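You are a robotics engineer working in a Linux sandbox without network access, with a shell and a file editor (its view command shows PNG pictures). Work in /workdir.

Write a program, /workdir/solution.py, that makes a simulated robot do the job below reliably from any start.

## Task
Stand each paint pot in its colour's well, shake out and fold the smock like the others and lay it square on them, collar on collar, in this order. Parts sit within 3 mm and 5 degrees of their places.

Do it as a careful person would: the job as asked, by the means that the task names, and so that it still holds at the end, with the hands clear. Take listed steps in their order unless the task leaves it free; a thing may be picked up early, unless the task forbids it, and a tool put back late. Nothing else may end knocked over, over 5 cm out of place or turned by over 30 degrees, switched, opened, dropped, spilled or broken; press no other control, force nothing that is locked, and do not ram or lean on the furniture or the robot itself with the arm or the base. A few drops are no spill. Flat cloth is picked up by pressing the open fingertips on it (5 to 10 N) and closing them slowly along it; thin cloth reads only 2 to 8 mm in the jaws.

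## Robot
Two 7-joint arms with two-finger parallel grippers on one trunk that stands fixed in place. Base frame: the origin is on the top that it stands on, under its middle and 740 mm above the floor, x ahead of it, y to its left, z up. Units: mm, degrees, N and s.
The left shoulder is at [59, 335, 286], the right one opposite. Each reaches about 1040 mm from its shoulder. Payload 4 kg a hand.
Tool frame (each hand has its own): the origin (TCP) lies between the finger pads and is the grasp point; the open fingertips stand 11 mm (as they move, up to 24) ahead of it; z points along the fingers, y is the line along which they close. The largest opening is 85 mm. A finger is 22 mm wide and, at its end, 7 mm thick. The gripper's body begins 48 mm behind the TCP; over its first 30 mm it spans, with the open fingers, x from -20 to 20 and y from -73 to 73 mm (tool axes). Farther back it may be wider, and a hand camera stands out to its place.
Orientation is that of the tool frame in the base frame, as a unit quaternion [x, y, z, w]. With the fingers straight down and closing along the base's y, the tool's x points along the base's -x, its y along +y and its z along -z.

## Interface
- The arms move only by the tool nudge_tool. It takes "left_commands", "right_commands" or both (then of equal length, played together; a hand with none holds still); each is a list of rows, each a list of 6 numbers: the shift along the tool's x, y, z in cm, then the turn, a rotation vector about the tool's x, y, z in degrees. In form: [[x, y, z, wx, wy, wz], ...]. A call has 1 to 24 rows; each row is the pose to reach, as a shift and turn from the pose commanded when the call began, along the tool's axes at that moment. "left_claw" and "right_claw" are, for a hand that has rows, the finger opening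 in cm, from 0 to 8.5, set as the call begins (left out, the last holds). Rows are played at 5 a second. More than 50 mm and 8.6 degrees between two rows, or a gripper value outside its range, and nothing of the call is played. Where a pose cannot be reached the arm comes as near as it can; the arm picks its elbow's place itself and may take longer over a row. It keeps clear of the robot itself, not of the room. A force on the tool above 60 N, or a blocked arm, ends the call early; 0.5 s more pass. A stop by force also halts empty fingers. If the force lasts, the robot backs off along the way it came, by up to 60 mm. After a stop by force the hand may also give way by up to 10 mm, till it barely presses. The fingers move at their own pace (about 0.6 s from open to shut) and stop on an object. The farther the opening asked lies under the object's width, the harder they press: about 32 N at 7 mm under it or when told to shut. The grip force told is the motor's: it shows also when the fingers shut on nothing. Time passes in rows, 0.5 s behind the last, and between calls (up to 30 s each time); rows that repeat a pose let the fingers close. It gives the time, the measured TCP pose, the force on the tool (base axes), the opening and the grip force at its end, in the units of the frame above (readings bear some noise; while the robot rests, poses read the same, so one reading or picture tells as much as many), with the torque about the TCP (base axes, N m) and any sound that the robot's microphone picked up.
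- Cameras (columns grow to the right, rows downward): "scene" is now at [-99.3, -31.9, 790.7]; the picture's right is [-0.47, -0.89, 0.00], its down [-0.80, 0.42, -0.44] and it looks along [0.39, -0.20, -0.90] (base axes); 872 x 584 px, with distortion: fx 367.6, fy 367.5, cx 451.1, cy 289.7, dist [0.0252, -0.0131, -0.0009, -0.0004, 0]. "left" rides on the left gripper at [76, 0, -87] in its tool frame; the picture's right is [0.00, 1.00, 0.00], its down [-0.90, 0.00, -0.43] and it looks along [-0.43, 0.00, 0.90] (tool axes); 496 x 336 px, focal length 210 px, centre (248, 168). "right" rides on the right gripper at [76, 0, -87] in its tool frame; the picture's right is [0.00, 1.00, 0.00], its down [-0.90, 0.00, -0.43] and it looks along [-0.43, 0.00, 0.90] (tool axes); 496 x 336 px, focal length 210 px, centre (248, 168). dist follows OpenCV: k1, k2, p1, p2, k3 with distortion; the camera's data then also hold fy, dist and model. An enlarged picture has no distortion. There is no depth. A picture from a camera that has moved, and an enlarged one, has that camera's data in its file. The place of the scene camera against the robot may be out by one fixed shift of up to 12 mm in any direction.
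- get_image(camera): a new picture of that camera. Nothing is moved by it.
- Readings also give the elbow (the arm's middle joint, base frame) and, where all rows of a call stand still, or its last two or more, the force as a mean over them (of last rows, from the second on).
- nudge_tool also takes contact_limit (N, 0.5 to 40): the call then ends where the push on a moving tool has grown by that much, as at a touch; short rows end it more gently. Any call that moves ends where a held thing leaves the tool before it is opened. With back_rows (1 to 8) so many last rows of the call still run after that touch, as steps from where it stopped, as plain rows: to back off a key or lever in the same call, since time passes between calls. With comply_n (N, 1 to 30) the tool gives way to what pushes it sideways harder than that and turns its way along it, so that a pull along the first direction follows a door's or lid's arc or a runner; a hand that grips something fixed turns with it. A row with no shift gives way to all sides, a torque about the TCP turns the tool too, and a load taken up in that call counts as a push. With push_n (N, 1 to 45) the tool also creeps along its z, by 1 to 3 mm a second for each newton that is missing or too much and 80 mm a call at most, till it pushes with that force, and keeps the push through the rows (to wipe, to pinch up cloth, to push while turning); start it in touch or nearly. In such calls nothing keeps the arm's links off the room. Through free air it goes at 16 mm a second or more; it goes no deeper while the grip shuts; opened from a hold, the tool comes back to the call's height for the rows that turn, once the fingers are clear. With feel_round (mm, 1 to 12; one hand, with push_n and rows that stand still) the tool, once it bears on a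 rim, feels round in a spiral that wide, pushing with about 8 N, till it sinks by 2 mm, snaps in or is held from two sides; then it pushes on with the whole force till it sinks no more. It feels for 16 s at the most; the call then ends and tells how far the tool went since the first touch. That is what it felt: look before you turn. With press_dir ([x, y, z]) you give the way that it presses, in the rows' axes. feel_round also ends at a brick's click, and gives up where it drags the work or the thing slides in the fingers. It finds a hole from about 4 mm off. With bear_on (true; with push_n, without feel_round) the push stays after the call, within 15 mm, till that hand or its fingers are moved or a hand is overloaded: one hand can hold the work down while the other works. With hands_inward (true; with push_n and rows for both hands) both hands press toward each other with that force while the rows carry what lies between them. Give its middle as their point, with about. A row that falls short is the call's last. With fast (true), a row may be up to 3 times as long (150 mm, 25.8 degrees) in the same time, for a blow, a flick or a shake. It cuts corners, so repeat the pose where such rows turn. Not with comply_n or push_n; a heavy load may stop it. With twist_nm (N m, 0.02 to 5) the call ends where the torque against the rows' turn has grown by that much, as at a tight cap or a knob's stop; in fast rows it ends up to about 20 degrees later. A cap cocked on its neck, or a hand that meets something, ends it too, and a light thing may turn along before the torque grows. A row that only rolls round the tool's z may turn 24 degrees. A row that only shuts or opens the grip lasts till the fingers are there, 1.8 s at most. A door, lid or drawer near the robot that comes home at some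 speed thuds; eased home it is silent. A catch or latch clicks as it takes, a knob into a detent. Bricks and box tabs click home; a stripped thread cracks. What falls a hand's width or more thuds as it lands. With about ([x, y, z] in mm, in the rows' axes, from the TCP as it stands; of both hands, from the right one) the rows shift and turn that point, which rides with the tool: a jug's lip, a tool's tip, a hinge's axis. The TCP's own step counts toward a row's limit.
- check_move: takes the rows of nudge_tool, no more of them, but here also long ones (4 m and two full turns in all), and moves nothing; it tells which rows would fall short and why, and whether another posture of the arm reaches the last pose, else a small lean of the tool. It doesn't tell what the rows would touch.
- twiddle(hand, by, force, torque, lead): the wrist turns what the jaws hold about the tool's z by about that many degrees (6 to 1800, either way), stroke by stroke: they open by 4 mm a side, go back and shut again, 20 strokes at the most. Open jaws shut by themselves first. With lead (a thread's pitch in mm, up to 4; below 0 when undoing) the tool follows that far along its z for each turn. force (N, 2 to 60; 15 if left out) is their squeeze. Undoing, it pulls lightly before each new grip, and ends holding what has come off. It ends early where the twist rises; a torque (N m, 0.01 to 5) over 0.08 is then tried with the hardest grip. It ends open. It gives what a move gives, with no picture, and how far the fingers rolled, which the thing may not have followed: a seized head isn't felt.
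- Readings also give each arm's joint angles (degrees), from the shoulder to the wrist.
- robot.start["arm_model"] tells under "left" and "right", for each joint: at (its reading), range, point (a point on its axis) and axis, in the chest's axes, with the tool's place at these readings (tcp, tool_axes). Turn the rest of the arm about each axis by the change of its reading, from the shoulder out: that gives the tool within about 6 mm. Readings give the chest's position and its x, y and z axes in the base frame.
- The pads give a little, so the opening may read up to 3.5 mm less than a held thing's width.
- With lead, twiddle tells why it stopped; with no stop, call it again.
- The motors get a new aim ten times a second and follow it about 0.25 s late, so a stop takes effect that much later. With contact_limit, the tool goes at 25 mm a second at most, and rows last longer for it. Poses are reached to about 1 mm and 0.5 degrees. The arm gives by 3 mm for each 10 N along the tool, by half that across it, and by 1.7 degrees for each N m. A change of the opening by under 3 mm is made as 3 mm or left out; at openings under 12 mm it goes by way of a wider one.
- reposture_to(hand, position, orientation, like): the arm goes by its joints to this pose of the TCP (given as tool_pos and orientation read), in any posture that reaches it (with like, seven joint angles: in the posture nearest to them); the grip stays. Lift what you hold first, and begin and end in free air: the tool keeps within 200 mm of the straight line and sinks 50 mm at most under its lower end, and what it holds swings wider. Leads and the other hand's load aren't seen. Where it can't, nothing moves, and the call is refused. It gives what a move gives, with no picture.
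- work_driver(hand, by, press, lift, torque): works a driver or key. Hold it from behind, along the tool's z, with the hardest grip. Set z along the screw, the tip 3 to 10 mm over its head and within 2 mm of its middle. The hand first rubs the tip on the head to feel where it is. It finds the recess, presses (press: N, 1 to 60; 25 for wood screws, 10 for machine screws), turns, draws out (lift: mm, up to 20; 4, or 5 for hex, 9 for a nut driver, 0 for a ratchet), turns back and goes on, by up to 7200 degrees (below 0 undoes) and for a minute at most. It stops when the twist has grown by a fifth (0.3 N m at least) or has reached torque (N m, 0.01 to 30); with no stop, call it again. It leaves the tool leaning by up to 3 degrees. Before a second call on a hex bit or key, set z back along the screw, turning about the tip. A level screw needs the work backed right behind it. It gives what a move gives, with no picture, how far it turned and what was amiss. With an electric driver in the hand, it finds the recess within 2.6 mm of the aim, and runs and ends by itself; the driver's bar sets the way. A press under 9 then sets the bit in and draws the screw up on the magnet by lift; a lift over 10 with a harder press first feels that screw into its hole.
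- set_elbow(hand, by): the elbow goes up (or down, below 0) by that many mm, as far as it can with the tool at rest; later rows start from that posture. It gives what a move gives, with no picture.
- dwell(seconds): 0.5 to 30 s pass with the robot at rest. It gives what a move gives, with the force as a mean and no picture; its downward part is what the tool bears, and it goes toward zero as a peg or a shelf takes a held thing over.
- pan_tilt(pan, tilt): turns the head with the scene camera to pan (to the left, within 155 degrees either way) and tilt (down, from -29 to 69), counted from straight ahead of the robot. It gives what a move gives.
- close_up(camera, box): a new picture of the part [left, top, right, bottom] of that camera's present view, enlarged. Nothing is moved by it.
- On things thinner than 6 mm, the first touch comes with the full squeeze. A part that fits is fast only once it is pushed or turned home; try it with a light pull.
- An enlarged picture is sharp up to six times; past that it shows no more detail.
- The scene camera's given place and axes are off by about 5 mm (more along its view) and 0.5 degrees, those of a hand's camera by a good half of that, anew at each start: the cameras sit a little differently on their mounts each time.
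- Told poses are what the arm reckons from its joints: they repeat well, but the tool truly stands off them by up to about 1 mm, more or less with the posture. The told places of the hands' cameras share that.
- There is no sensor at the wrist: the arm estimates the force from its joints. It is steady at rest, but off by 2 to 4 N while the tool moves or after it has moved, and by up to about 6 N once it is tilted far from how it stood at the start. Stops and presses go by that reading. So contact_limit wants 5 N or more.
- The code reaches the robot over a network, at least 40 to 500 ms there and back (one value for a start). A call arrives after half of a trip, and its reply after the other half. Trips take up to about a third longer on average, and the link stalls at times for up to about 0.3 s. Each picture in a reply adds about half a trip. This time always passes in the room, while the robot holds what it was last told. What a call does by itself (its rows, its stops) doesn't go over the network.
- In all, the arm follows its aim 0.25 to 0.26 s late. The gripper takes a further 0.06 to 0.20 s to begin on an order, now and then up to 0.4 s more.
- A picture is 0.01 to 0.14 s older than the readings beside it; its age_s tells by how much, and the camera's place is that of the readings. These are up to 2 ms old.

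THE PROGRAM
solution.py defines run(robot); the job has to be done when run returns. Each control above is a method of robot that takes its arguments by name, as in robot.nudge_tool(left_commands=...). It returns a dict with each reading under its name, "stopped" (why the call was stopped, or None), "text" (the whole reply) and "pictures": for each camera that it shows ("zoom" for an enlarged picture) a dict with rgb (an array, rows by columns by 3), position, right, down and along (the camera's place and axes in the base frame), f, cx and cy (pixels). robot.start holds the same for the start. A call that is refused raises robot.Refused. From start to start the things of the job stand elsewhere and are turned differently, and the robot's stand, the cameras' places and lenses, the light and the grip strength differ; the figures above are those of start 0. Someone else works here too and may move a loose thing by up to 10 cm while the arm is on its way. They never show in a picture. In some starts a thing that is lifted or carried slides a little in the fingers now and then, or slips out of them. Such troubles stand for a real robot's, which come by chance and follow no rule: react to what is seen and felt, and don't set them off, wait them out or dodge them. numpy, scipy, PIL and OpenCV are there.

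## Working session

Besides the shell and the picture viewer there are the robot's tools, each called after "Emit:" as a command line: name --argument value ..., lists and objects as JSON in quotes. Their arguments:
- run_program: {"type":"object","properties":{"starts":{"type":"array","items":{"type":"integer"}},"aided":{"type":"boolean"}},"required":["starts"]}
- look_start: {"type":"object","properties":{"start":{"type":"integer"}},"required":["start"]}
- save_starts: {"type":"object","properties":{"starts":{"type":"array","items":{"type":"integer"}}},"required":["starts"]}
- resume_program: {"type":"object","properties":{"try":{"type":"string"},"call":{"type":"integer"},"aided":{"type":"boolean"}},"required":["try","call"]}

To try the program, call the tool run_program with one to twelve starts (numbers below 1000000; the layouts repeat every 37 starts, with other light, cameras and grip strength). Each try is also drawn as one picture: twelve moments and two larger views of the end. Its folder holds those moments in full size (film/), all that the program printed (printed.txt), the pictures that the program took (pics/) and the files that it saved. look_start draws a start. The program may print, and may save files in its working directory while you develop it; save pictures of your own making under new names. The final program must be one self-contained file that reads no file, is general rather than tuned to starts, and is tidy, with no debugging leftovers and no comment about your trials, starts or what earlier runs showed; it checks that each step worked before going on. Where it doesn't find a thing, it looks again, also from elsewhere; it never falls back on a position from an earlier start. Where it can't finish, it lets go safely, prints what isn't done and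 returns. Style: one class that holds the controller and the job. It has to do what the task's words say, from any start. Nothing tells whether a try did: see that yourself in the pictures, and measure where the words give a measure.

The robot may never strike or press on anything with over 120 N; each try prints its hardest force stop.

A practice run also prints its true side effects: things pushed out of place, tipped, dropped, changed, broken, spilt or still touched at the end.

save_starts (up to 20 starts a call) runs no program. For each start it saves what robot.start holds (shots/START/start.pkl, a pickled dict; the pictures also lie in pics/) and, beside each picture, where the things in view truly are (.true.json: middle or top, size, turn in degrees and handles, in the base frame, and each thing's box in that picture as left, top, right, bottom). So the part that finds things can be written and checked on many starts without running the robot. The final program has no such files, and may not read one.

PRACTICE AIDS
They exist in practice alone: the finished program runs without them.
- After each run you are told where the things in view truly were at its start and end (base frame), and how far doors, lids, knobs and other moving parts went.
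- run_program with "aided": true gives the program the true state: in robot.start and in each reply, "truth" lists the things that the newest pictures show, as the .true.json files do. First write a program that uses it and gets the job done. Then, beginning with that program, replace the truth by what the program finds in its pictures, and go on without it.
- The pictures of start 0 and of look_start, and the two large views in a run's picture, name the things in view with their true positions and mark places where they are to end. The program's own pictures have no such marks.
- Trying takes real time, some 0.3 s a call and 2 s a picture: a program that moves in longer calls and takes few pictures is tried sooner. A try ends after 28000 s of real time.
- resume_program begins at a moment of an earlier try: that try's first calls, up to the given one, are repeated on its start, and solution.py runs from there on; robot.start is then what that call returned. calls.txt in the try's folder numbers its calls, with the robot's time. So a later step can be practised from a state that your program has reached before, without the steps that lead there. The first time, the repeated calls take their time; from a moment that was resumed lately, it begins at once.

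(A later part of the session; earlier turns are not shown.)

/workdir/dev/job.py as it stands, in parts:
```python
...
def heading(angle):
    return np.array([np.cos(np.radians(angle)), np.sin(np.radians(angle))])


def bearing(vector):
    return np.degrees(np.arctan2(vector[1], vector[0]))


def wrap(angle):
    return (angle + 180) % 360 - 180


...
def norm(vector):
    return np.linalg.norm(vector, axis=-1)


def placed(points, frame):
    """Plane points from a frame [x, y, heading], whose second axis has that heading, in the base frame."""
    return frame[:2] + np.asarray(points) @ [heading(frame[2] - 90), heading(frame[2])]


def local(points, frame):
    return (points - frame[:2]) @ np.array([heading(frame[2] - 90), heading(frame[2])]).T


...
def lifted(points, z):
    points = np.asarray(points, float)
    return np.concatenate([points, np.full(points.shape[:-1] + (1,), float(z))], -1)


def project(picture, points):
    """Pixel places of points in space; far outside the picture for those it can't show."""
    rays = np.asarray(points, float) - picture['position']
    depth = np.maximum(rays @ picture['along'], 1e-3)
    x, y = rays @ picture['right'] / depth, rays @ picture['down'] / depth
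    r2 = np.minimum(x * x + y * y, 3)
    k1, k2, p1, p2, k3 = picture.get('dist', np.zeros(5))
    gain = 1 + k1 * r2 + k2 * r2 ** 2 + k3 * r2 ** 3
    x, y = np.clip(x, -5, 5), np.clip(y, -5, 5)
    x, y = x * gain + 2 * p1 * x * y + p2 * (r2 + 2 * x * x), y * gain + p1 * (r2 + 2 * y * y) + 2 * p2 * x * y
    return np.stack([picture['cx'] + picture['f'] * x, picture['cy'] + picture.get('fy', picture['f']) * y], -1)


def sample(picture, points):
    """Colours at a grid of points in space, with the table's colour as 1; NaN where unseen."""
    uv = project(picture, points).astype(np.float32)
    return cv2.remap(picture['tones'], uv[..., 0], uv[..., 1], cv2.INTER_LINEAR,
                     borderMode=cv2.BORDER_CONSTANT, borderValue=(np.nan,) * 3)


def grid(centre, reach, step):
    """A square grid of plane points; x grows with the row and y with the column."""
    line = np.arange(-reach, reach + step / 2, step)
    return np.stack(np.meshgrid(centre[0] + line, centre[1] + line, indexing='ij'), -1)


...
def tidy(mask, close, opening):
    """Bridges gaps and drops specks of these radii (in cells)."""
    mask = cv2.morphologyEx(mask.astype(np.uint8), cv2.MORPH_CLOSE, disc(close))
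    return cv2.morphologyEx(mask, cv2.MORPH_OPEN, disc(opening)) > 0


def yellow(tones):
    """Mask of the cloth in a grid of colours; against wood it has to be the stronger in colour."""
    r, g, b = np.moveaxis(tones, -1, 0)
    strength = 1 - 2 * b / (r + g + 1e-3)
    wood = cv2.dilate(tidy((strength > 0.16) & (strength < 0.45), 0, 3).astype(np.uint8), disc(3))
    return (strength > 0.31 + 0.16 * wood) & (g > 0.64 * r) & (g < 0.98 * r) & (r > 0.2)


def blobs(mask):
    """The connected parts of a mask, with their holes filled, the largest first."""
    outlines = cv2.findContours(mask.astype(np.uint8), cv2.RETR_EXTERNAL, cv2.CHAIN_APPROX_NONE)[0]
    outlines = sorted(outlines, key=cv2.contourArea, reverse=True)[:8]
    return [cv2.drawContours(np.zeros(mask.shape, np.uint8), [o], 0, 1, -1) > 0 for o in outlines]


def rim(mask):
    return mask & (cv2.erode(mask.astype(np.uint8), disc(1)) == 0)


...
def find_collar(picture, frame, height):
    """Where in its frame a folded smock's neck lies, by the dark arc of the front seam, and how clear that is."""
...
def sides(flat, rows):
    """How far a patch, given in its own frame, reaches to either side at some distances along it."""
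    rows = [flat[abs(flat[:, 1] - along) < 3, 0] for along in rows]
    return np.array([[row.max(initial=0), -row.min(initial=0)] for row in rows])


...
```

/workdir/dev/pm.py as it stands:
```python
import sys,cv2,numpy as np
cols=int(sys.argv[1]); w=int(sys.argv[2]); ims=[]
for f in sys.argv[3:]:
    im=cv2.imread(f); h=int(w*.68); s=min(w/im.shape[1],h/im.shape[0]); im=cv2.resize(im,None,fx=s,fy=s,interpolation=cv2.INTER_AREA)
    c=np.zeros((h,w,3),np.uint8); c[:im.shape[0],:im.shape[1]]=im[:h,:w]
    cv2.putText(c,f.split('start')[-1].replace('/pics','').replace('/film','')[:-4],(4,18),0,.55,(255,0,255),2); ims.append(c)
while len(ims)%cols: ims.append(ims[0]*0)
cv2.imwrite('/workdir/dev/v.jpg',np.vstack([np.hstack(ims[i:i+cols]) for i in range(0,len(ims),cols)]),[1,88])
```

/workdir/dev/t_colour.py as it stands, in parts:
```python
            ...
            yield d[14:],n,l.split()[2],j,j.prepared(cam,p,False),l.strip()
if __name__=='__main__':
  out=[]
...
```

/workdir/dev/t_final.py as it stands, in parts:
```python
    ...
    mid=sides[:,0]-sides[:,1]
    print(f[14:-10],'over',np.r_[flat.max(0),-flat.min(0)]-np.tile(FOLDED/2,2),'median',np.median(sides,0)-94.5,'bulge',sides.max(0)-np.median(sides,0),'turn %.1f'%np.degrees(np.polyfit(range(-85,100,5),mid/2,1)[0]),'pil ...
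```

View /workdir/dev/v.jpg

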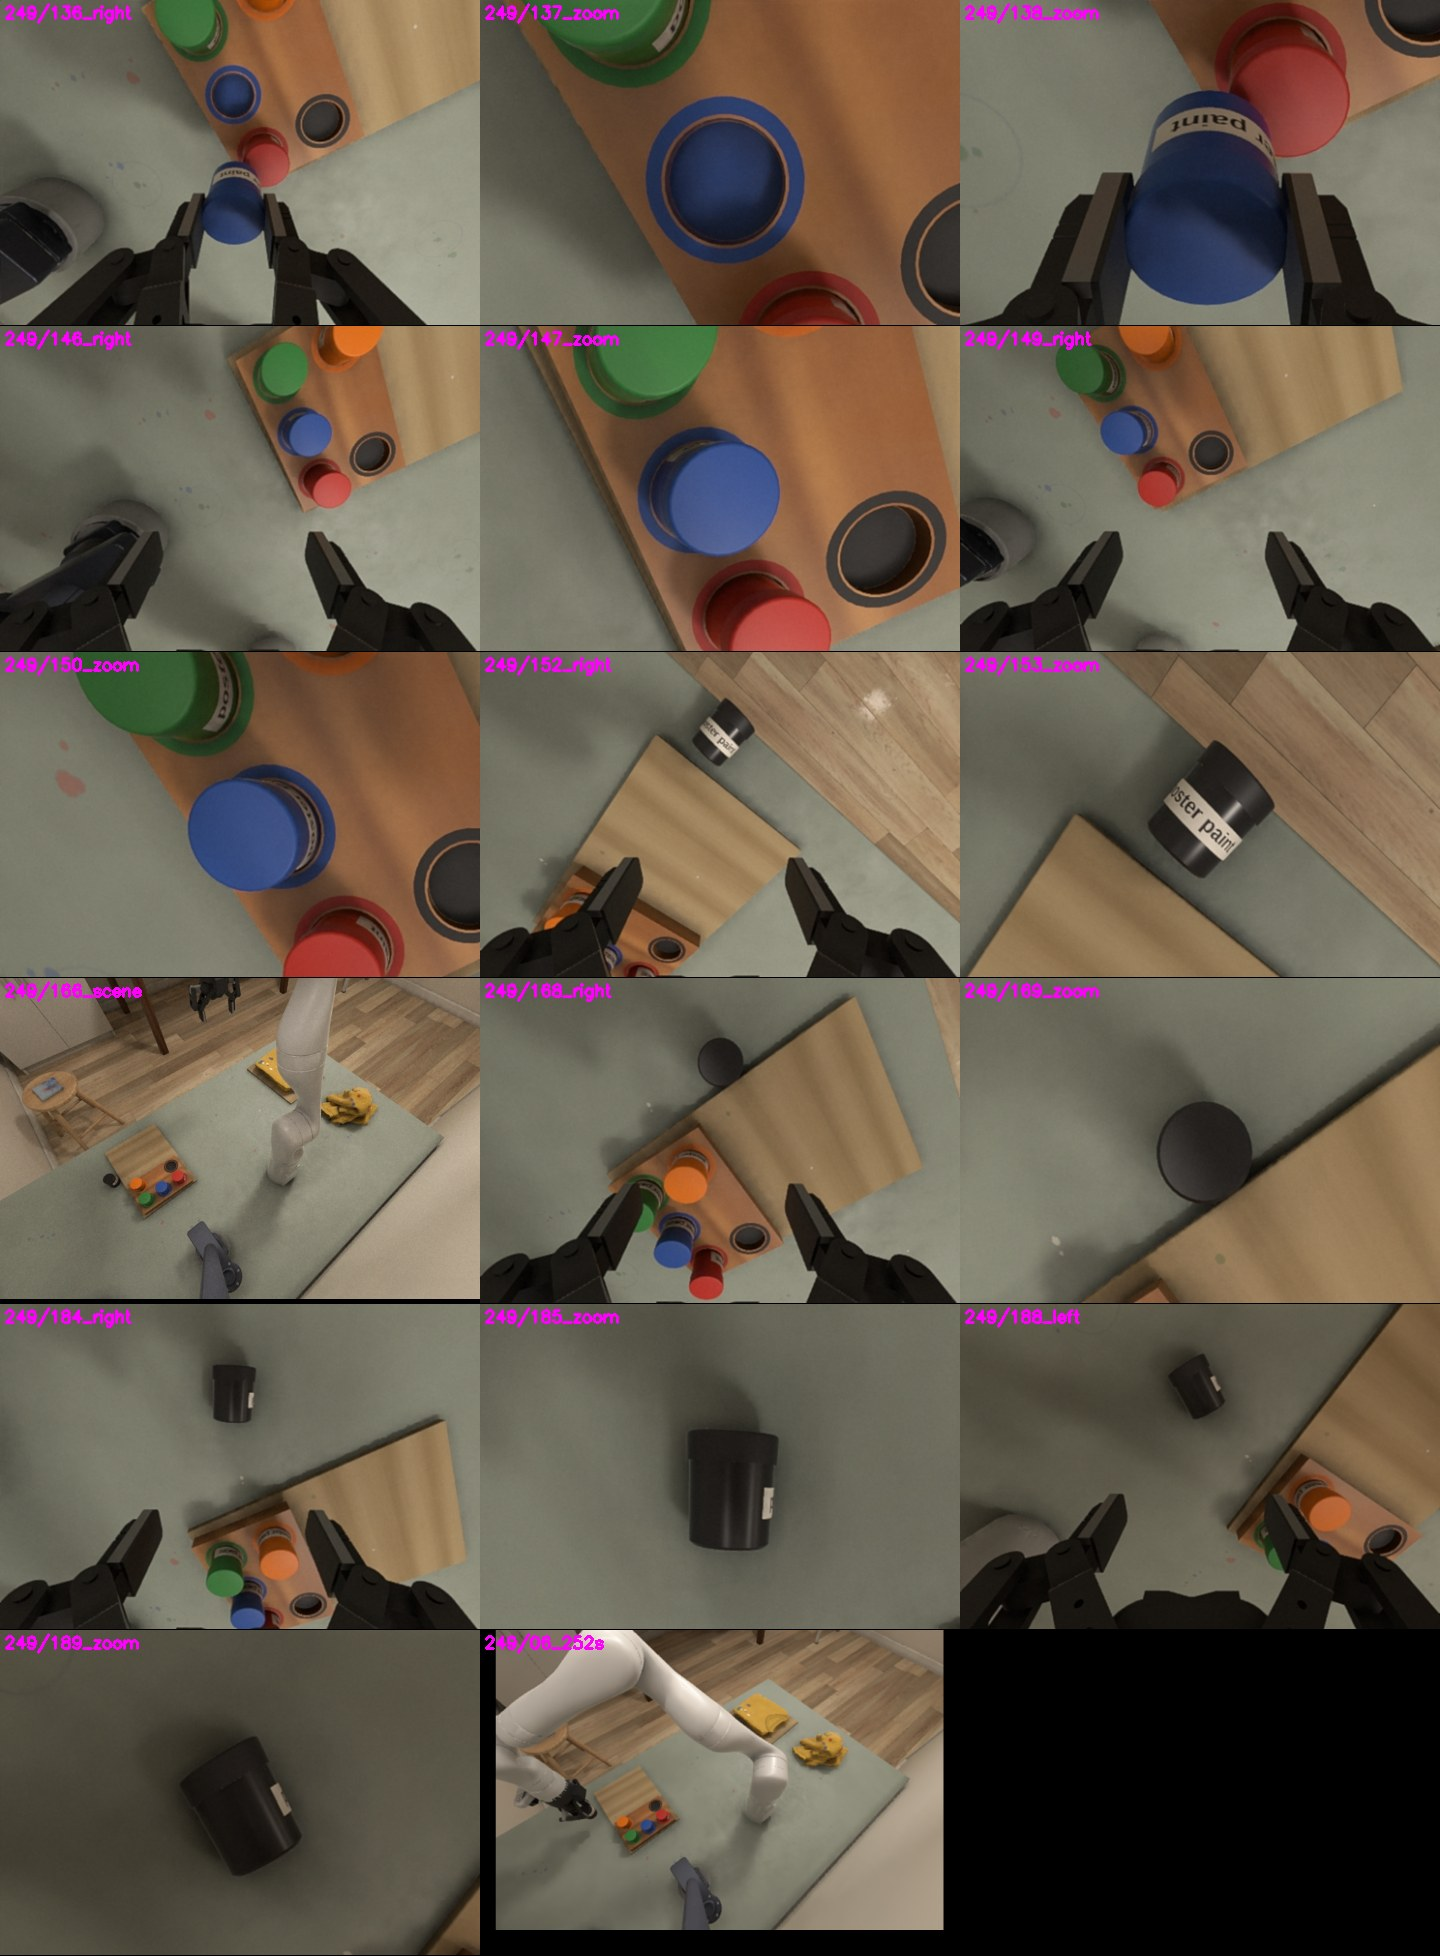

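```bash
cd /workdir && cat > dev/fin.py <<'E'
"""ortho views of the last pictures of the pile in clean runs"""
import sys,glob,json,cv2,numpy as np
sys.path.insert(0,'/workdir/dev')
from job import *
def load(f):
    p={k:np.array(v) if isinstance(v,list) else v for k,v in json.load(open(f[:-3]+'json')).items()}
    p['tones']=cv2.imread(f).astype(np.float32); return p
def pile_views(run):
    out=[]
    for f in sorted(glob.glob(f'/workdir/runs/{run}/pics/*_right.png')):
        p=load(f)
        if 530<p['position'][2]<600: out.append((f,p))
    return out
if __name__=='__main__':
    ims=[]
    for a in sys.argv[3:]:
        run,x,y=a.split(',')[:3]; c=np.array([float(x),float(y)])
        views=[(f,p) for f,p in pile_views(run) if norm(p['position'][:2]-c)<220]
        f,p=views[-1]
        g=grid(c,170,340/500)[::-1,::-1]
        im=np.nan_to_num(sample(p,lifted(g,66))).astype(np.uint8).copy()
        for k in range(0,340,20): cv2.line(im,(int(k*500/340),494),(int(k*500/340),500),(255,0,0),2)
        cv2.putText(im,f.split('start')[-1].replace('/pics','')[:-4],(4,20),0,.7,(255,0,255),2); ims.append(im)
    cols,w=int(sys.argv[1]),int(sys.argv[2])
    while len(ims)%cols: ims.append(ims[0]*0)
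    m=np.vstack([np.hstack(ims[i:i+cols]) for i in range(0,len(ims),cols)])
    cv2.imwrite('/workdir/dev/v.jpg',cv2.resize(m,None,fx=w/m.shape[1],fy=w/m.shape[1],interpolation=cv2.INTER_AREA),[1,90])
E
python dev/fin.py 4 1800 049_start230,312,-815 049_start239,393,-756 049_start241,405,-718 049_start243,396,-737 049_start245,395,-580 049_start246,825,-377 049_start247,395,-737 049_start248,415,-767 049_start251,415,-653 049_start252,324,-626 049_start254,371,-592
```

```text
(no output)
```

View /workdir/dev/v.jpg

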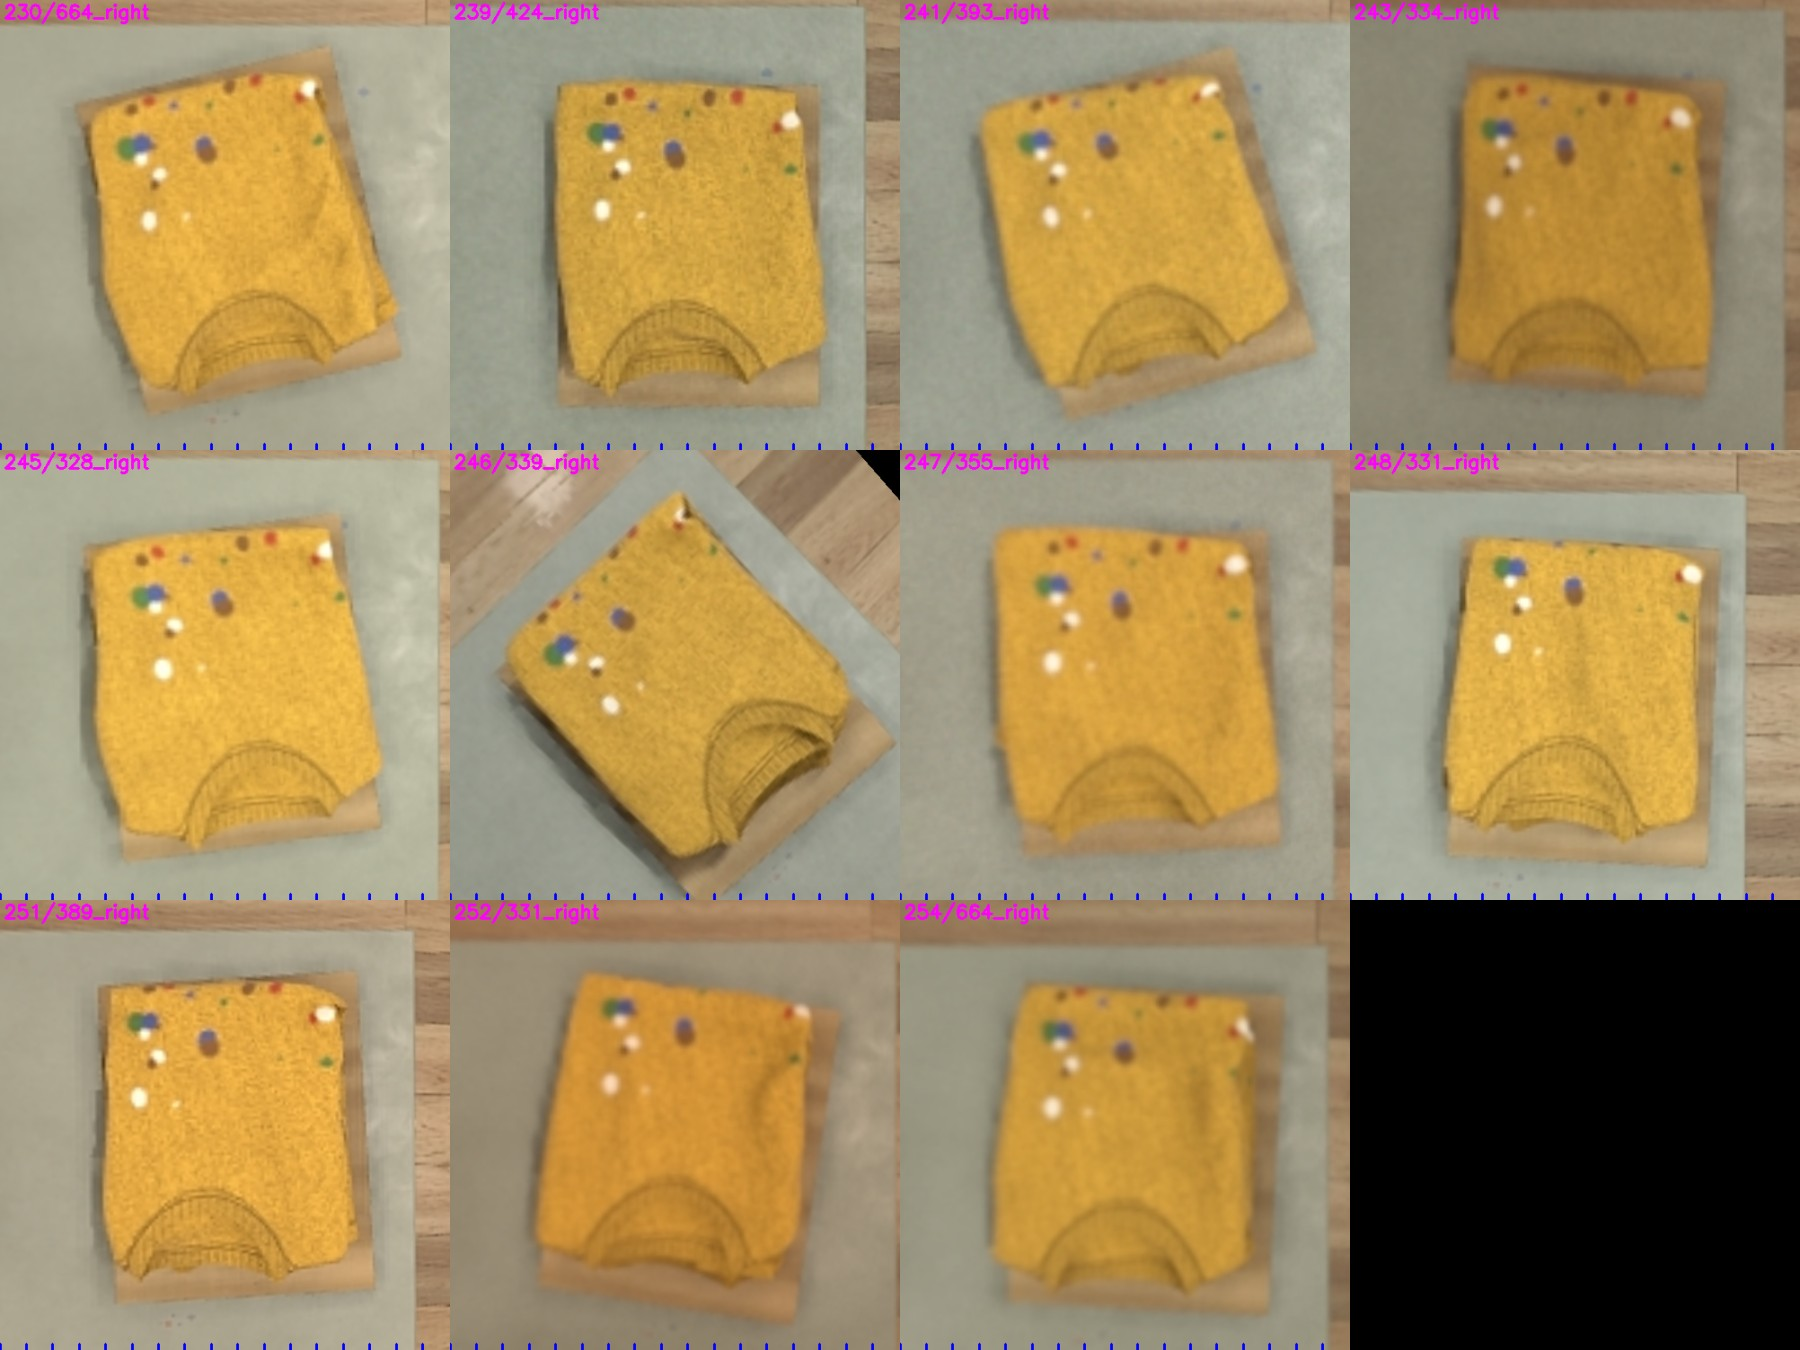

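```bash
cd /workdir && cat > dev/meas.py <<'E'
"""outline of the pile before and of the smock after it is laid on, from the pictures of a clean run"""
import sys
from fin import *
np.set_printoptions(precision=0,suppress=True,linewidth=200)
def tones(f,p):
    rgb=cv2.GaussianBlur(cv2.imread(f)[...,::-1].astype(np.float32),(0,0),.7)
    s=sample(dict(p,tones=rgb),lifted(grid(p['position'],300,10),0)).reshape(-1,3); r,g,b=s.T
    s=s[(r<1.14*g)&(r>.75*g)&(b>.68*g)&(b<1.1*g)&(g>70)]
    return dict(p,tones=rgb/np.median(s,0))
def patch(q,z,c):
    pts=grid(c,190,1); m=tidy(tidy(yellow(sample(q,lifted(pts,z))),0,3),6,2)
    b=blobs(m); b=min(b[:2],key=lambda b:norm(pts[b].mean(0)-c)); return pts,b
ims=[]
for run in sys.argv[3:]:
    V=[(f,p) for f,p in pile_views(run)]
    # views with the camera turned to the right are those of the pile
    fwd=45 if int(run.split('start')[1])%37 in (6,24,28) else 0
    P=[(f,p) for f,p in V if abs(wrap(bearing(-p['down'])-fwd+90))<25]
    pos=np.array([p['position'][:2] for _,p in P])
    near=[i for i in range(len(P)) if norm(pos[i]-pos[-1])>110]
    i=near[-1]
    while i-1 not in near or norm(pos[i]-pos[i-1])>60: i-=1
    (f0,p0),(f1,p1)=P[i-1],P[i]
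    q0,q1=tones(f0,p0),tones(f1,p1)
    c=p1['position'][:2]+heading(fwd-90)*42
    pts,b0=patch(q0,51,c); _,b1=patch(q1,66,c)
    m,size,a=cv2.minAreaRect(pts[b0].astype(np.float32)); a=a+90*(size[1]>size[0]); a=min((a,a+180),key=lambda a:abs(wrap(a-fwd-180)))
    fr=np.r_[m,a]; l0,l1=local(pts[b0],fr),local(pts[b1],fr)
    rows=range(-90,85,5); e0,e1=sides(l0,rows),sides(l1,rows)
    mid=lambda e:np.polyfit(list(rows),e@[.5,-.5],1)
    n0,_=find_collar(q0,fr,51); n1,cl=find_collar(q1,fr,66)
    print(run[4:],f0[-13:-10],f1[-13:-10],'pile',np.ptp(l0,axis=0),'smock',np.ptp(l1,axis=0),'past edges',np.r_[l1.max(0)-l0.max(0),l0.min(0)-l1.min(0)],
          'least side',(e1-e0).min(0),'stick',(e1-np.median(e1,0)).max().round(),'turn %.1f'%np.degrees(mid(e1)[0]-mid(e0)[0]),'collar',n1-n0)
    im=np.nan_to_num(sample(p1,lifted(placed(grid((0,0),150,.6).transpose(1,0,2)*[-1,1],fr),66))).astype(np.uint8).copy()
    for x,y in local(pts[rim(b0)],fr): cv2.circle(im,(int((150-x)/.6),int((150+y)/.6)),0,(255,0,0),-1)
    cv2.putText(im,run[9:],(4,20),0,.7,(255,0,255),2); ims.append(im)
cols,w=int(sys.argv[1]),int(sys.argv[2])
while len(ims)%cols: ims.append(ims[0]*0)
m=np.vstack([np.hstack(ims[i:i+cols]) for i in range(0,len(ims),cols)])
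cv2.imwrite('/workdir/dev/v.jpg',cv2.resize(m,None,fx=w/m.shape[1],fy=w/m.shape[1],interpolation=cv2.INTER_AREA),[1,90])
E
cd dev && python meas.py 4 1800 049_start{230,239,241,243,245,246,247,248,251,252,254}
```

```text
start230 634 651 pile [185. 217.] smock [216. 226.] past edges [12. 10. 19. -1.] least side [-3. -2.] stick 12.0 turn -0.9 collar [ 6. 14.]
start239 396 413 pile [184. 217.] smock [204. 235.] past edges [ 1.  7. 19. 11.] least side [-7. -1.] stick 7.0 turn -4.6 collar [ 4. 10.]
start241 364 381 pile [183. 216.] smock [200. 228.] past edges [12.  2.  5. 10.] least side [ 7. -1.] stick 5.0 turn -0.5 collar [18.  6.]
start243 305 322 pile [182. 214.] smock [197. 232.] past edges [-0. 13. 15.  5.] least side [-3.  0.] stick 11.0 turn -3.5 collar [ 4. 18.]
start245 298 316 pile [184. 216.] smock [210. 235.] past edges [ 7. 12. 20.  8.] least side [-3.  7.] stick 6.0 turn -0.9 collar [-16.  12.]
start246 311 329 pile [182. 215.] smock [197. 225.] past edges [ 1. -2. 14. 12.] least side [0. 3.] stick 7.0 turn -0.4 collar [-4. -2.]
start247 326 343 pile [183. 213.] smock [215. 236.] past edges [17.  7. 15. 16.] least side [ 6. -1.] stick 8.0 turn -3.1 collar [12.  8.]
start248 302 319 pile [183. 216.] smock [197. 225.] past edges [11.  2.  3.  7.] least side [-2. -1.] stick 10.0 turn 2.7 collar [12. -2.]
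start251 361 377 pile [183. 217.] smock [191. 231.] past edges [4. 7. 4. 7.] least side [-3.  0.] stick 6.0 turn 2.9 collar [26.  6.]
start252 299 320 pile [183. 216.] smock [199. 222.] past edges [ 9. -4.  6.  9.] least side [ 5. -2.] stick 5.0 turn 0.1 collar [ -2. -10.]
start254 633 653 pile [184. 216.] smock [199. 228.] past edges [15.  6.  0.  6.] least side [ 3. -6.] stick 5.0 turn 1.7 collar [10.  8.]
```

View /workdir/dev/v.jpg

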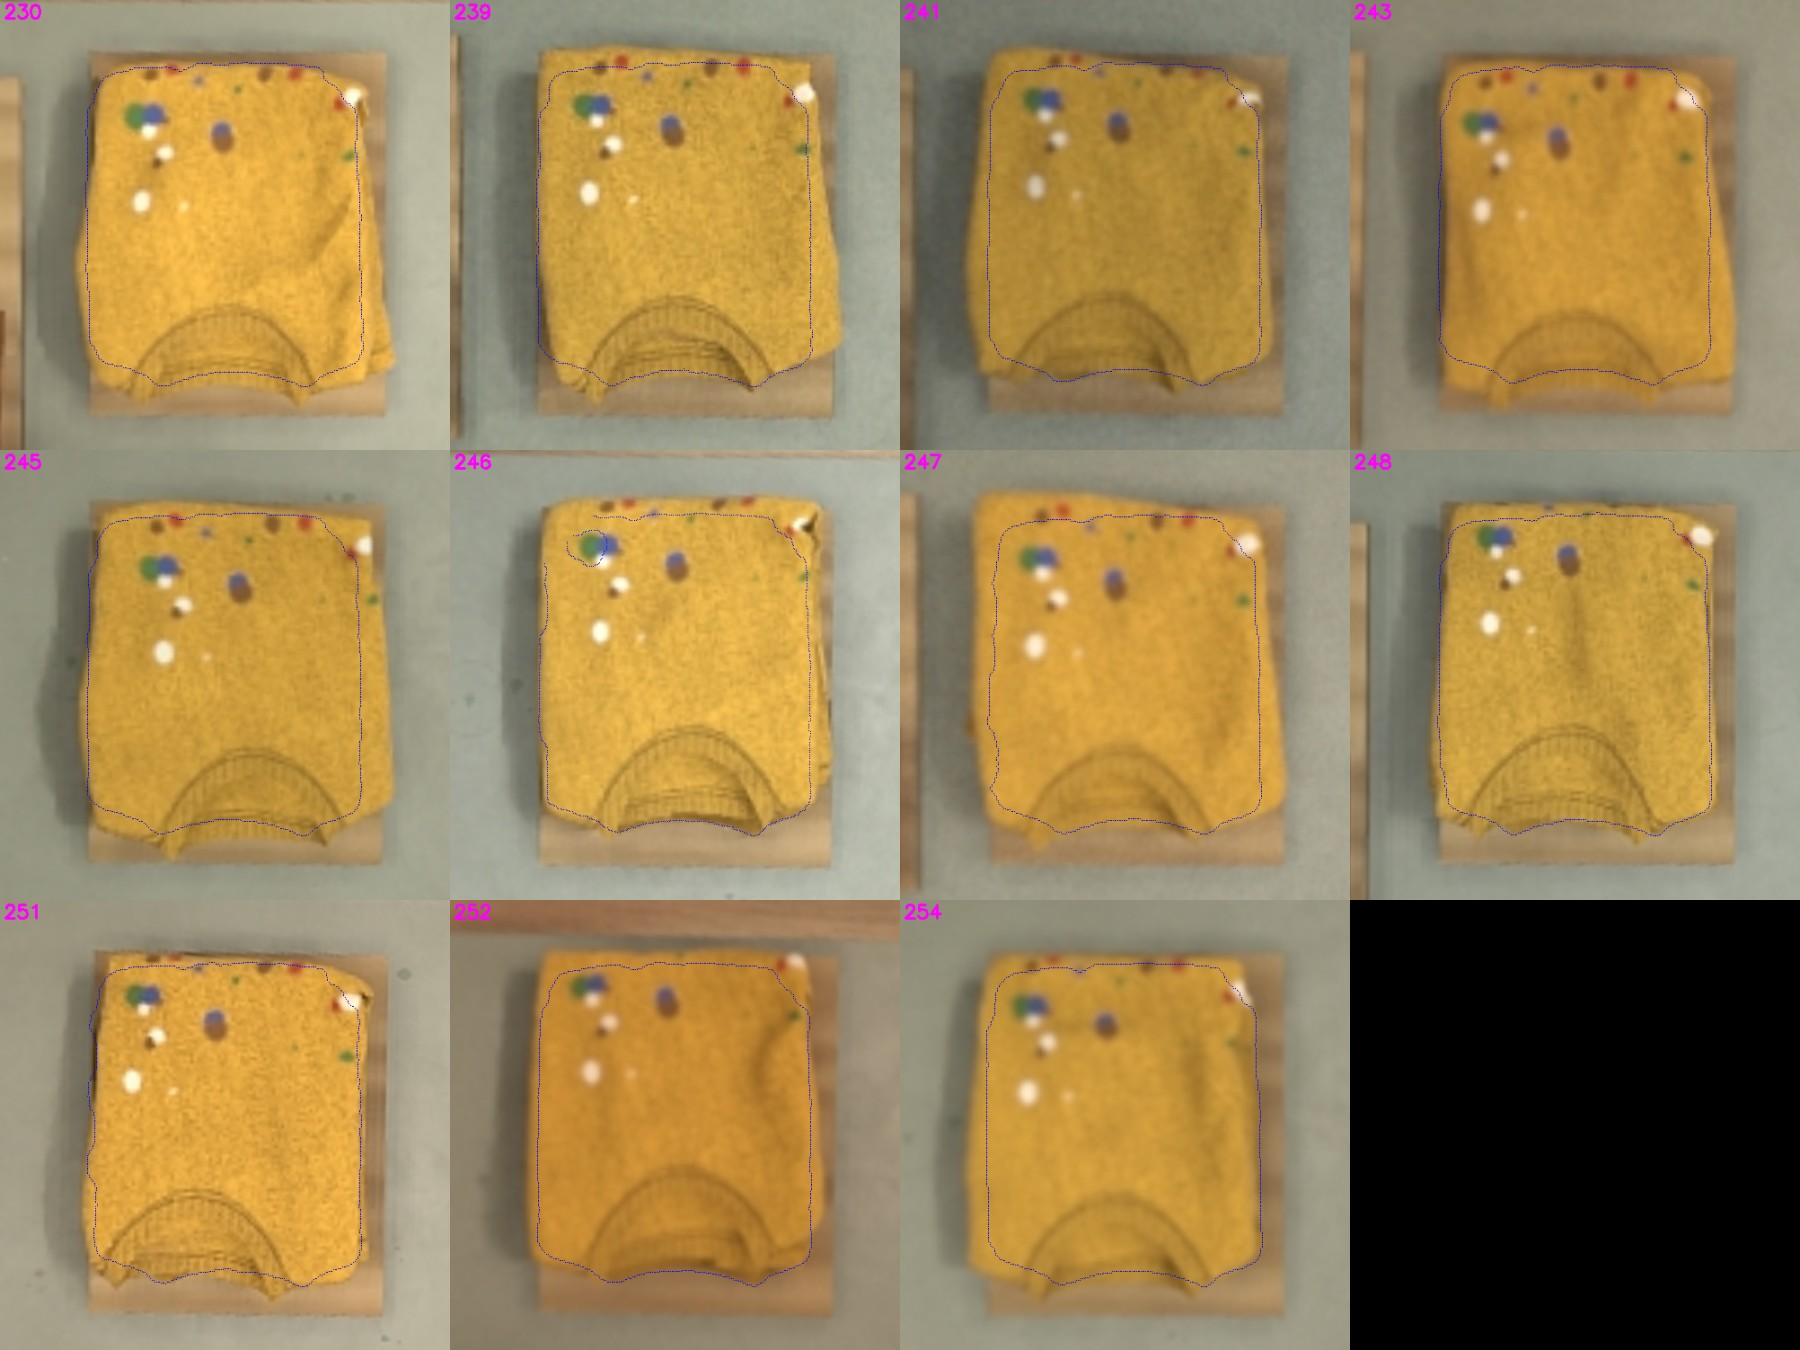

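```bash
cd /workdir/dev && python - <<'E'
import re
s=open('meas.py').read()
s=s.replace("    im=np.nan_to_num(","""    pts2,b2=patch(q1,60,c); l2=local(pts2[b2],fr); w=sides(l2,range(-100,101,20)).sum(1)
    print('      own box',np.sort(cv2.minAreaRect(l2.astype(np.float32))[1]),'pct',np.ptp(np.percentile(l2,[1,99],axis=0),axis=0),'rows',w)
    im=np.nan_to_num(""")
open('meas.py','w').write(s)
E
python meas.py 4 1800 049_start{230,239,241,243,245,246,247,248,251,252,254} | grep -v past; grep -h "TRUTH end" ../runs/047_start118/log.txt | cut -c1-1500; cd ../runs/049_start249; awk '$1>160 && $1<175' calls.txt | tr '\n' ';'
```

```text
      own box [217. 228.] pct [200. 213.] rows [162. 184. 182. 187. 192. 198. 210. 211. 207. 207. 193.]
      own box [202. 237.] pct [196. 219.] rows [184. 189. 190. 191. 195. 200. 202. 201. 202. 197. 151.]
      own box [201. 231.] pct [193. 213.] rows [174. 192. 195. 194. 195. 196. 198. 199. 200. 200. 173.]
      own box [200. 234.] pct [191. 217.] rows [168. 182. 182. 181. 184. 186. 194. 196. 199. 199. 194.]
      own box [211. 238.] pct [200. 221.] rows [185. 184. 194. 198. 202. 207. 210. 210. 209. 206. 175.]
      own box [198. 228.] pct [189. 214.] rows [159. 178. 189. 189. 190. 195. 197. 197. 197. 186. 141.]
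      own box [214. 239.] pct [206. 220.] rows [193. 203. 202. 203. 205. 210. 213. 213. 207. 204. 165.]
      own box [198. 228.] pct [186. 214.] rows [167. 180. 181. 182. 183. 184. 194. 196. 196. 192. 158.]
      own box [198. 231.] pct [184. 215.] rows [171. 183. 184. 183. 183. 183. 187. 196. 192. 189. 170.]
      own box [206. 225.] pct [190. 213.] rows [182. 187. 186. 190. 194. 195. 197. 199. 198. 189. 141.]
      own box [199. 230.] pct [190. 216.] rows [169. 176. 187. 194. 189. 196. 195. 195. 195. 199. 169.]
TRUTH end [{'name': 'paint pot', 'centre': [259.0, 106.0, 40.0], 'size': [38.0, 38.0, 45.0], 'yaw': 46.0, 'tilt': 0, 'foot_top_z': [17.0, 62.0]}, {'name': 'paint pot', 'centre': [259.0, 165.0, 40.0], 'size': [38.0, 38.0, 45.0], 'yaw': -149.0, 'tilt': 0, 'foot_top_z': [17.0, 62.0]}, {'name': 'paint pot', 'centre': [257.0, 224.0, 40.0], 'size': [38.0, 38.0, 45.0], 'yaw': 15.0, 'tilt': 0, 'foot_top_z': [17.0, 62.0]}, {'name': 'paint pot', 'centre': [318.0, 107.0, 40.0], 'size': [38.0, 38.0, 45.0], 'yaw': 20.0, 'tilt': 0, 'foot_top_z': [17.0, 62.0]}, {'name': 'paint pot', 'centre': [319.0, 224.0, 40.0], 'size': [38.0, 38.0, 45.0], 'yaw': 176.0, 'tilt': 0, 'foot_top_z': [17.0, 62.0]}, {'name': 'yellow painting smock', 'centre': [402.0, -580.0, 63.0], 'corners': [[515.0, -648.0, 75.0], [484.0, -472.0, 68.0], [281.0, -518.0, 65.0], [335.0, -711.0, 54.0]], 'top_z': 85.0, 'own_corners': [[316.0, -682.0, 56.0], [306.0, -540.0, 56.0], [324.0, -517.0, 70.0], [359.0, -579.0, 62.0]], 'lies_open': 0.3, 'neck': [294.0, -607.0, 52.0]}, {'name': 'folded smock', 'centre': [397.0, -585.0, 40.0], 'size': [189.0, 229.0, 21.0], 'yaw': 106.0, 'tilt': 0, 'foot_top_z': [30.0, 51.0]}, {'name': 'folded smock', 'centre': [387.0, -597.0, 19.0], 'size': [189.0, 229.0, 21.0], 'yaw': 103.0, 'tilt':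 0, 'foot_top_z': [7.0, 31.0]}, {'name': 'smock board', 'centre': [393.0, -591.0, 5.0], 'size': [220.0, 270.0, 9.0], 'yaw': 105.0, 'tilt': 0, 'foot_top_z': [0.0, 9.0]}]
161 284.4 s close_up;162 290.5 s nudge_tool;163 292.1 s nudge_tool;164 294.1 s nudge_tool;165 295.9 s nudge_tool;166 298.3 s nudge_tool;167 299.9 s nudge_tool;168 301.3 s nudge_tool;169 304.9 s nudge_tool;170 305.2 s get_image;171 307.9 s nudge_tool;172 308.3 s get_image;173 311.4 s reposture_to;174 312.5 s nudge_tool;
```

```bash
cd /workdir/runs/049_start249; python ../../dev/pm.py 2 760 $PWD/pics/199_scene.png $PWD/pics/201_left.png $PWD/film/07*.png $PWD/pics/188_left.png; cat pics/188_left.json; echo; cat pics/184_right.json; echo; cat pics/168_right.json
```

```text
{"position": [343.9, 231.1, 214.0], "right": [0.5079, -0.8614, -0.0001], "down": [-0.8059, -0.4751, 0.3534], "along": [-0.3044, -0.1793, -0.9356], "f": 210.2, "cx": 248.0, "cy": 168.0, "age_s": 0.04}
{"position": [345.4, 228.2, 214.1], "right": [0.8897, -0.4567, 0.0008], "down": [-0.4284, -0.8339, 0.3481], "along": [-0.1583, -0.3101, -0.9374], "f": 210.2, "cx": 248.0, "cy": 168.0, "age_s": 0.041}
{"position": [389.7, 134.9, 215.0], "right": [0.8137, -0.5812, -0.0022], "down": [-0.5435, -0.7623, 0.3514], "along": [-0.206, -0.2848, -0.9363], "f": 210.2, "cx": 248.0, "cy": 168.0, "age_s": 0.028}
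```

View /workdir/dev/v.jpg

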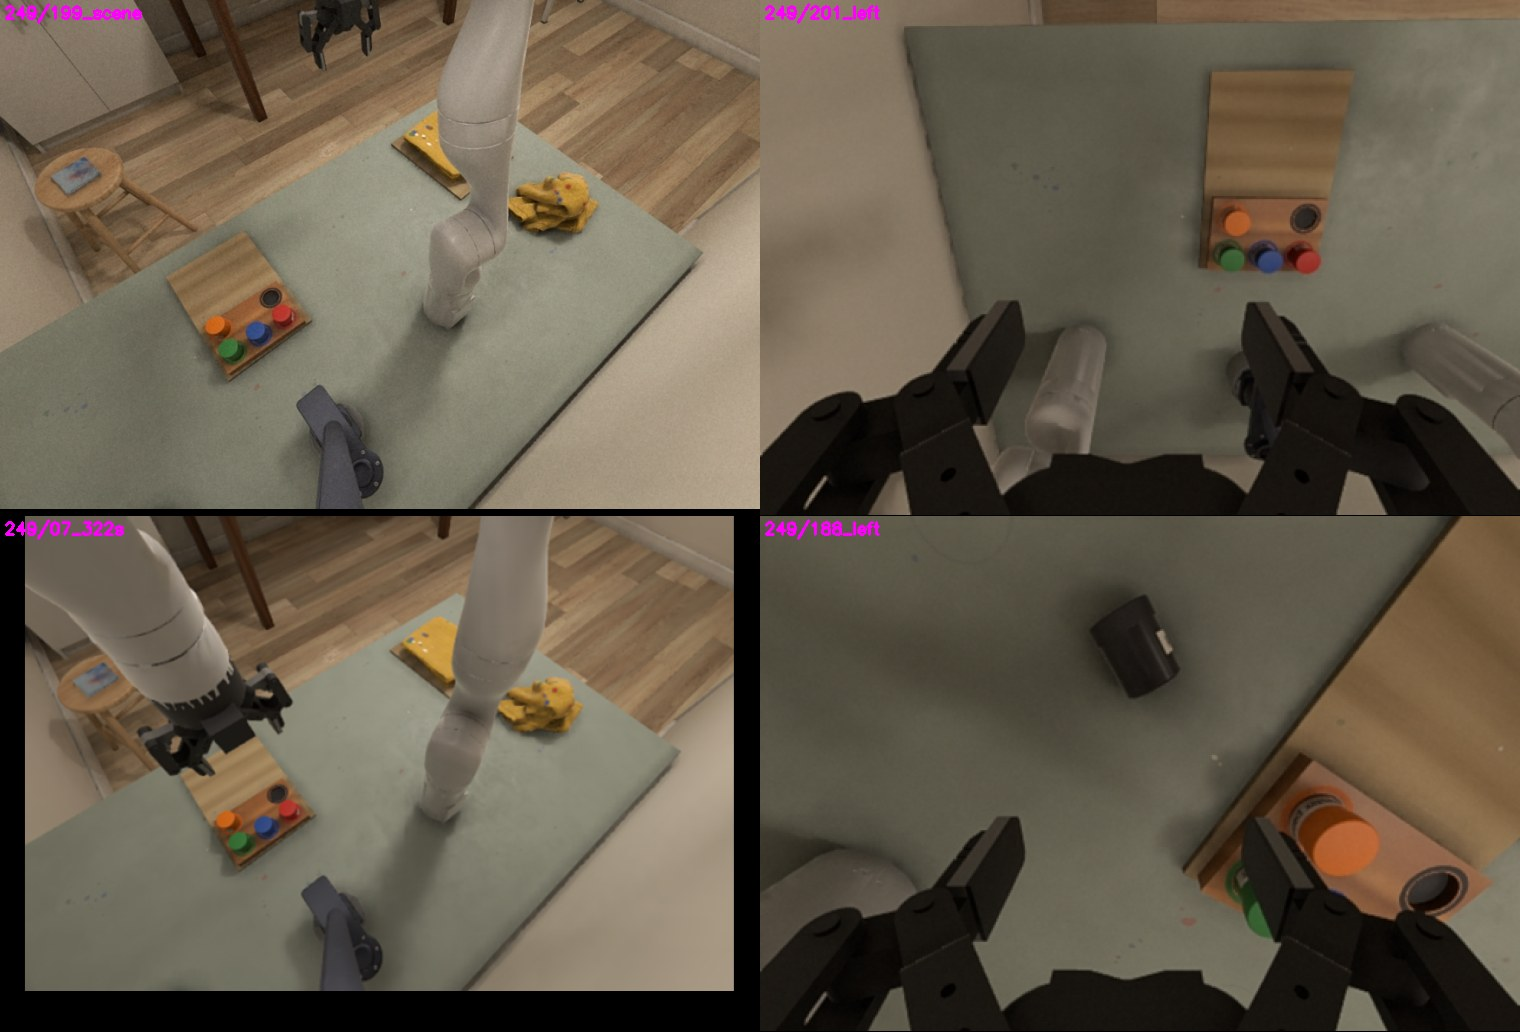

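```bash
cd /workdir && cat > solution.py <<'E'
def run(robot):
    s = robot.start
    print(s['text'])
    def pots(r):
        return [(t['centre'], t['yaw'], t['tilt']) for t in r.get('truth') or [] if t['name'] == 'paint pot' and t['centre'][2] != 40]
    for i in range(14):
        r = robot.get_image(camera='scene')
        print(i, r.get('t'), pots(r))
    print(robot.dwell(seconds=1)['text'])
E
```

```text
(no output)
```

Emit:
resume_program --try "049_start249" --call 166 --aided true

```text
start 249: the program ran to its end; ended at 307 s after 15 calls; force stops 0; side effects: poster black on the floor; picture: runs/050_start249/film.png
truly, at the start (base frame, mm): paint pot middle [331.0, 155.0, 23.0], turned 36.0 degrees; paint pot middle [482.0, -19.0, 32.0], turned 75.0 degrees; paint pot middle [415.0, -53.0, 32.0], turned 100.0 degrees; paint pot middle [558.0, 66.0, 19.0], turned -95.0 degrees; paint pot middle [415.0, 15.0, 32.0], turned 150.0 degrees; yellow painting smock middle [77.0, -732.0, 32.0], its own corners (two of the hem, then the upper outer ends) [[108.0, -805.0, 1.0], [76.0, -740.0, 1.0], [153.0, -653.0, 1.0], [23.0, -810.0, 1.0]], the middle of its top edge [70.0, -646.0, 5.0], 20% lying open; pots board middle [370.0, 15.0, 5.0], turned 90.0 degrees; folded smock middle [391.0, -665.0, 40.0], turned 94.0 degrees; beech pot holder middle [288.0, 15.0, 18.0], turned 90.0 degrees; folded smock middle [378.0, -672.0, 19.0], turned 92.0 degrees; smock board middle [386.0, -670.0, 5.0], turned 93.0 degrees
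truly, at the end (base frame, mm): paint pot middle [251.0, -42.0, 40.0], turned 34.0 degrees; paint pot middle [252.0, 17.0, 40.0], turned 105.0 degrees; paint pot middle [255.0, 75.0, 40.0], turned 100.0 degrees; paint pot middle [1112.0, -230.0, -721.0], turned -16.0 degrees; paint pot middle [314.0, 73.0, 40.0], turned 164.0 degrees; yellow painting smock middle [77.0, -732.0, 32.0], its own corners (two of the hem, then the upper outer ends) [[108.0, -805.0, 1.0], [76.0, -740.0, 1.0], [153.0, -653.0, 1.0], [23.0, -810.0, 1.0]], the middle of its top edge [70.0, -646.0, 5.0], 20% lying open; beech pot holder middle [283.0, 16.0, 18.0], turned 89.0 degrees; pots board middle [370.0, 15.0, 5.0], turned 90.0 degrees; folded smock middle [391.0, -665.0, 40.0], turned 94.0 degrees; folded smock middle [378.0, -672.0, 19.0], turned 92.0 degrees; smock board middle [386.0, -670.0, 5.0], turned 93.0 degrees
t: 298.3
left_tool_pos: [337.5, -8.8, 126.4]
left_orientation: [0.701, -0.681, 0.198, -0.073]
left_wrist_force: [-0.7, -0.2, 1.7]
left_wrist_torque: [0.19, -0.11, -0.08]
left_grip_width: 28.9
left_gripper_force: 0.1
left_joint angles: [57.9, 22.7, -3.4, 125.1, 52.6, 19.8, -20.5]
left_elbow: [151.2, 196.0, 674.1]
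right_tool_pos: [473.6, -405.0, 354.3]
right_orientation: [0.996, -0.09, 0.001, 0.001]
right_wrist_force: [0.4, 0.1, 0.3]
right_wrist_torque: [-0.23, -0.02, 0.07]
right_grip_width: 85.0
right_gripper_force: 0.0
right_joint angles: [-9.2, 14.6, 1.7, 80.7, -0.4, 84.6, 0.6]
right_elbow: [164.2, -352.1, 692.9]
left joints allow a turn about the tool's z of: [220.0, -270.0]
chest position: [-0.0, 0.1, 285.8]
chest axes: [[1.0, 0.0, 0.0], [0.0, 1.0, 0.0], [0.0, 0.0, 1.0]]
head pan, tilt: [-40.1, 61.0]
stopped in row 8 (left hand): the held thing left the tool; the commanded pose is now the measured one
0 None [([522.0, -122.0, 19.0], -62.0, 89)]
1 None [([625.0, -208.0, -107.0], -133.0, 61)]
2 None [([814.0, -144.0, -720.0], 134.0, 88)]
3 None [([929.0, -143.0, -721.0], 155.0, 88)]
4 None [([990.0, -180.0, -721.0], -27.0, 88)]
5 None [([1067.0, -215.0, -721.0], 158.0, 88)]
6 None [([1097.0, -225.0, -721.0], -16.0, 88)]
7 None [([1111.0, -230.0, -721.0], -16.0, 88)]
8 None [([1112.0, -230.0, -721.0], -16.0, 88)]
9 None [([1112.0, -230.0, -721.0], -16.0, 88)]
10 None [([1112.0, -230.0, -721.0], -16.0, 88)]
11 None [([1112.0, -230.0, -721.0], -16.0, 88)]
12 None [([1112.0, -230.0, -721.0], -16.0, 88)]
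13 None [([1112.0, -230.0, -721.0], -16.0, 88)]
t: 306.5
left_tool_pos: [337.5, -8.6, 126.4]
left_orientation: [0.7, -0.682, 0.198, -0.073]
left_wrist_force: [-0.6, 0.1, 1.6]
left_mean force: [-0.62, 0.1, 1.62]
left_wrist_torque: [0.16, -0.08, -0.12]
left_grip_width: 28.9
left_gripper_force: 0.0
left_joint angles: [58.0, 22.7, -3.3, 125.1, 52.7, 19.8, -20.5]
left_elbow: [151.2, 196.0, 674.1]
right_tool_pos: [473.6, -405.0, 354.3]
right_orientation: [0.996, -0.09, 0.001, 0.001]
right_wrist_force: [0.3, 0.3, 0.3]
right_mean force: [0.44, 0.24, 0.29]
right_wrist_torque: [-0.25, -0.01, 0.07]
right_grip_width: 85.0
right_gripper_force: 0.1
right_joint angles: [-9.2, 14.6, 1.7, 80.7, -0.4, 84.6, 0.6]
right_elbow: [164.2, -352.1, 692.9]
chest position: [-0.0, 0.1, 285.8]
chest axes: [[1.0, 0.0, 0.0], [0.0, 1.0, 0.0], [0.0, 0.0, 1.0]]
head pan, tilt: [-40.1, 61.0]
```

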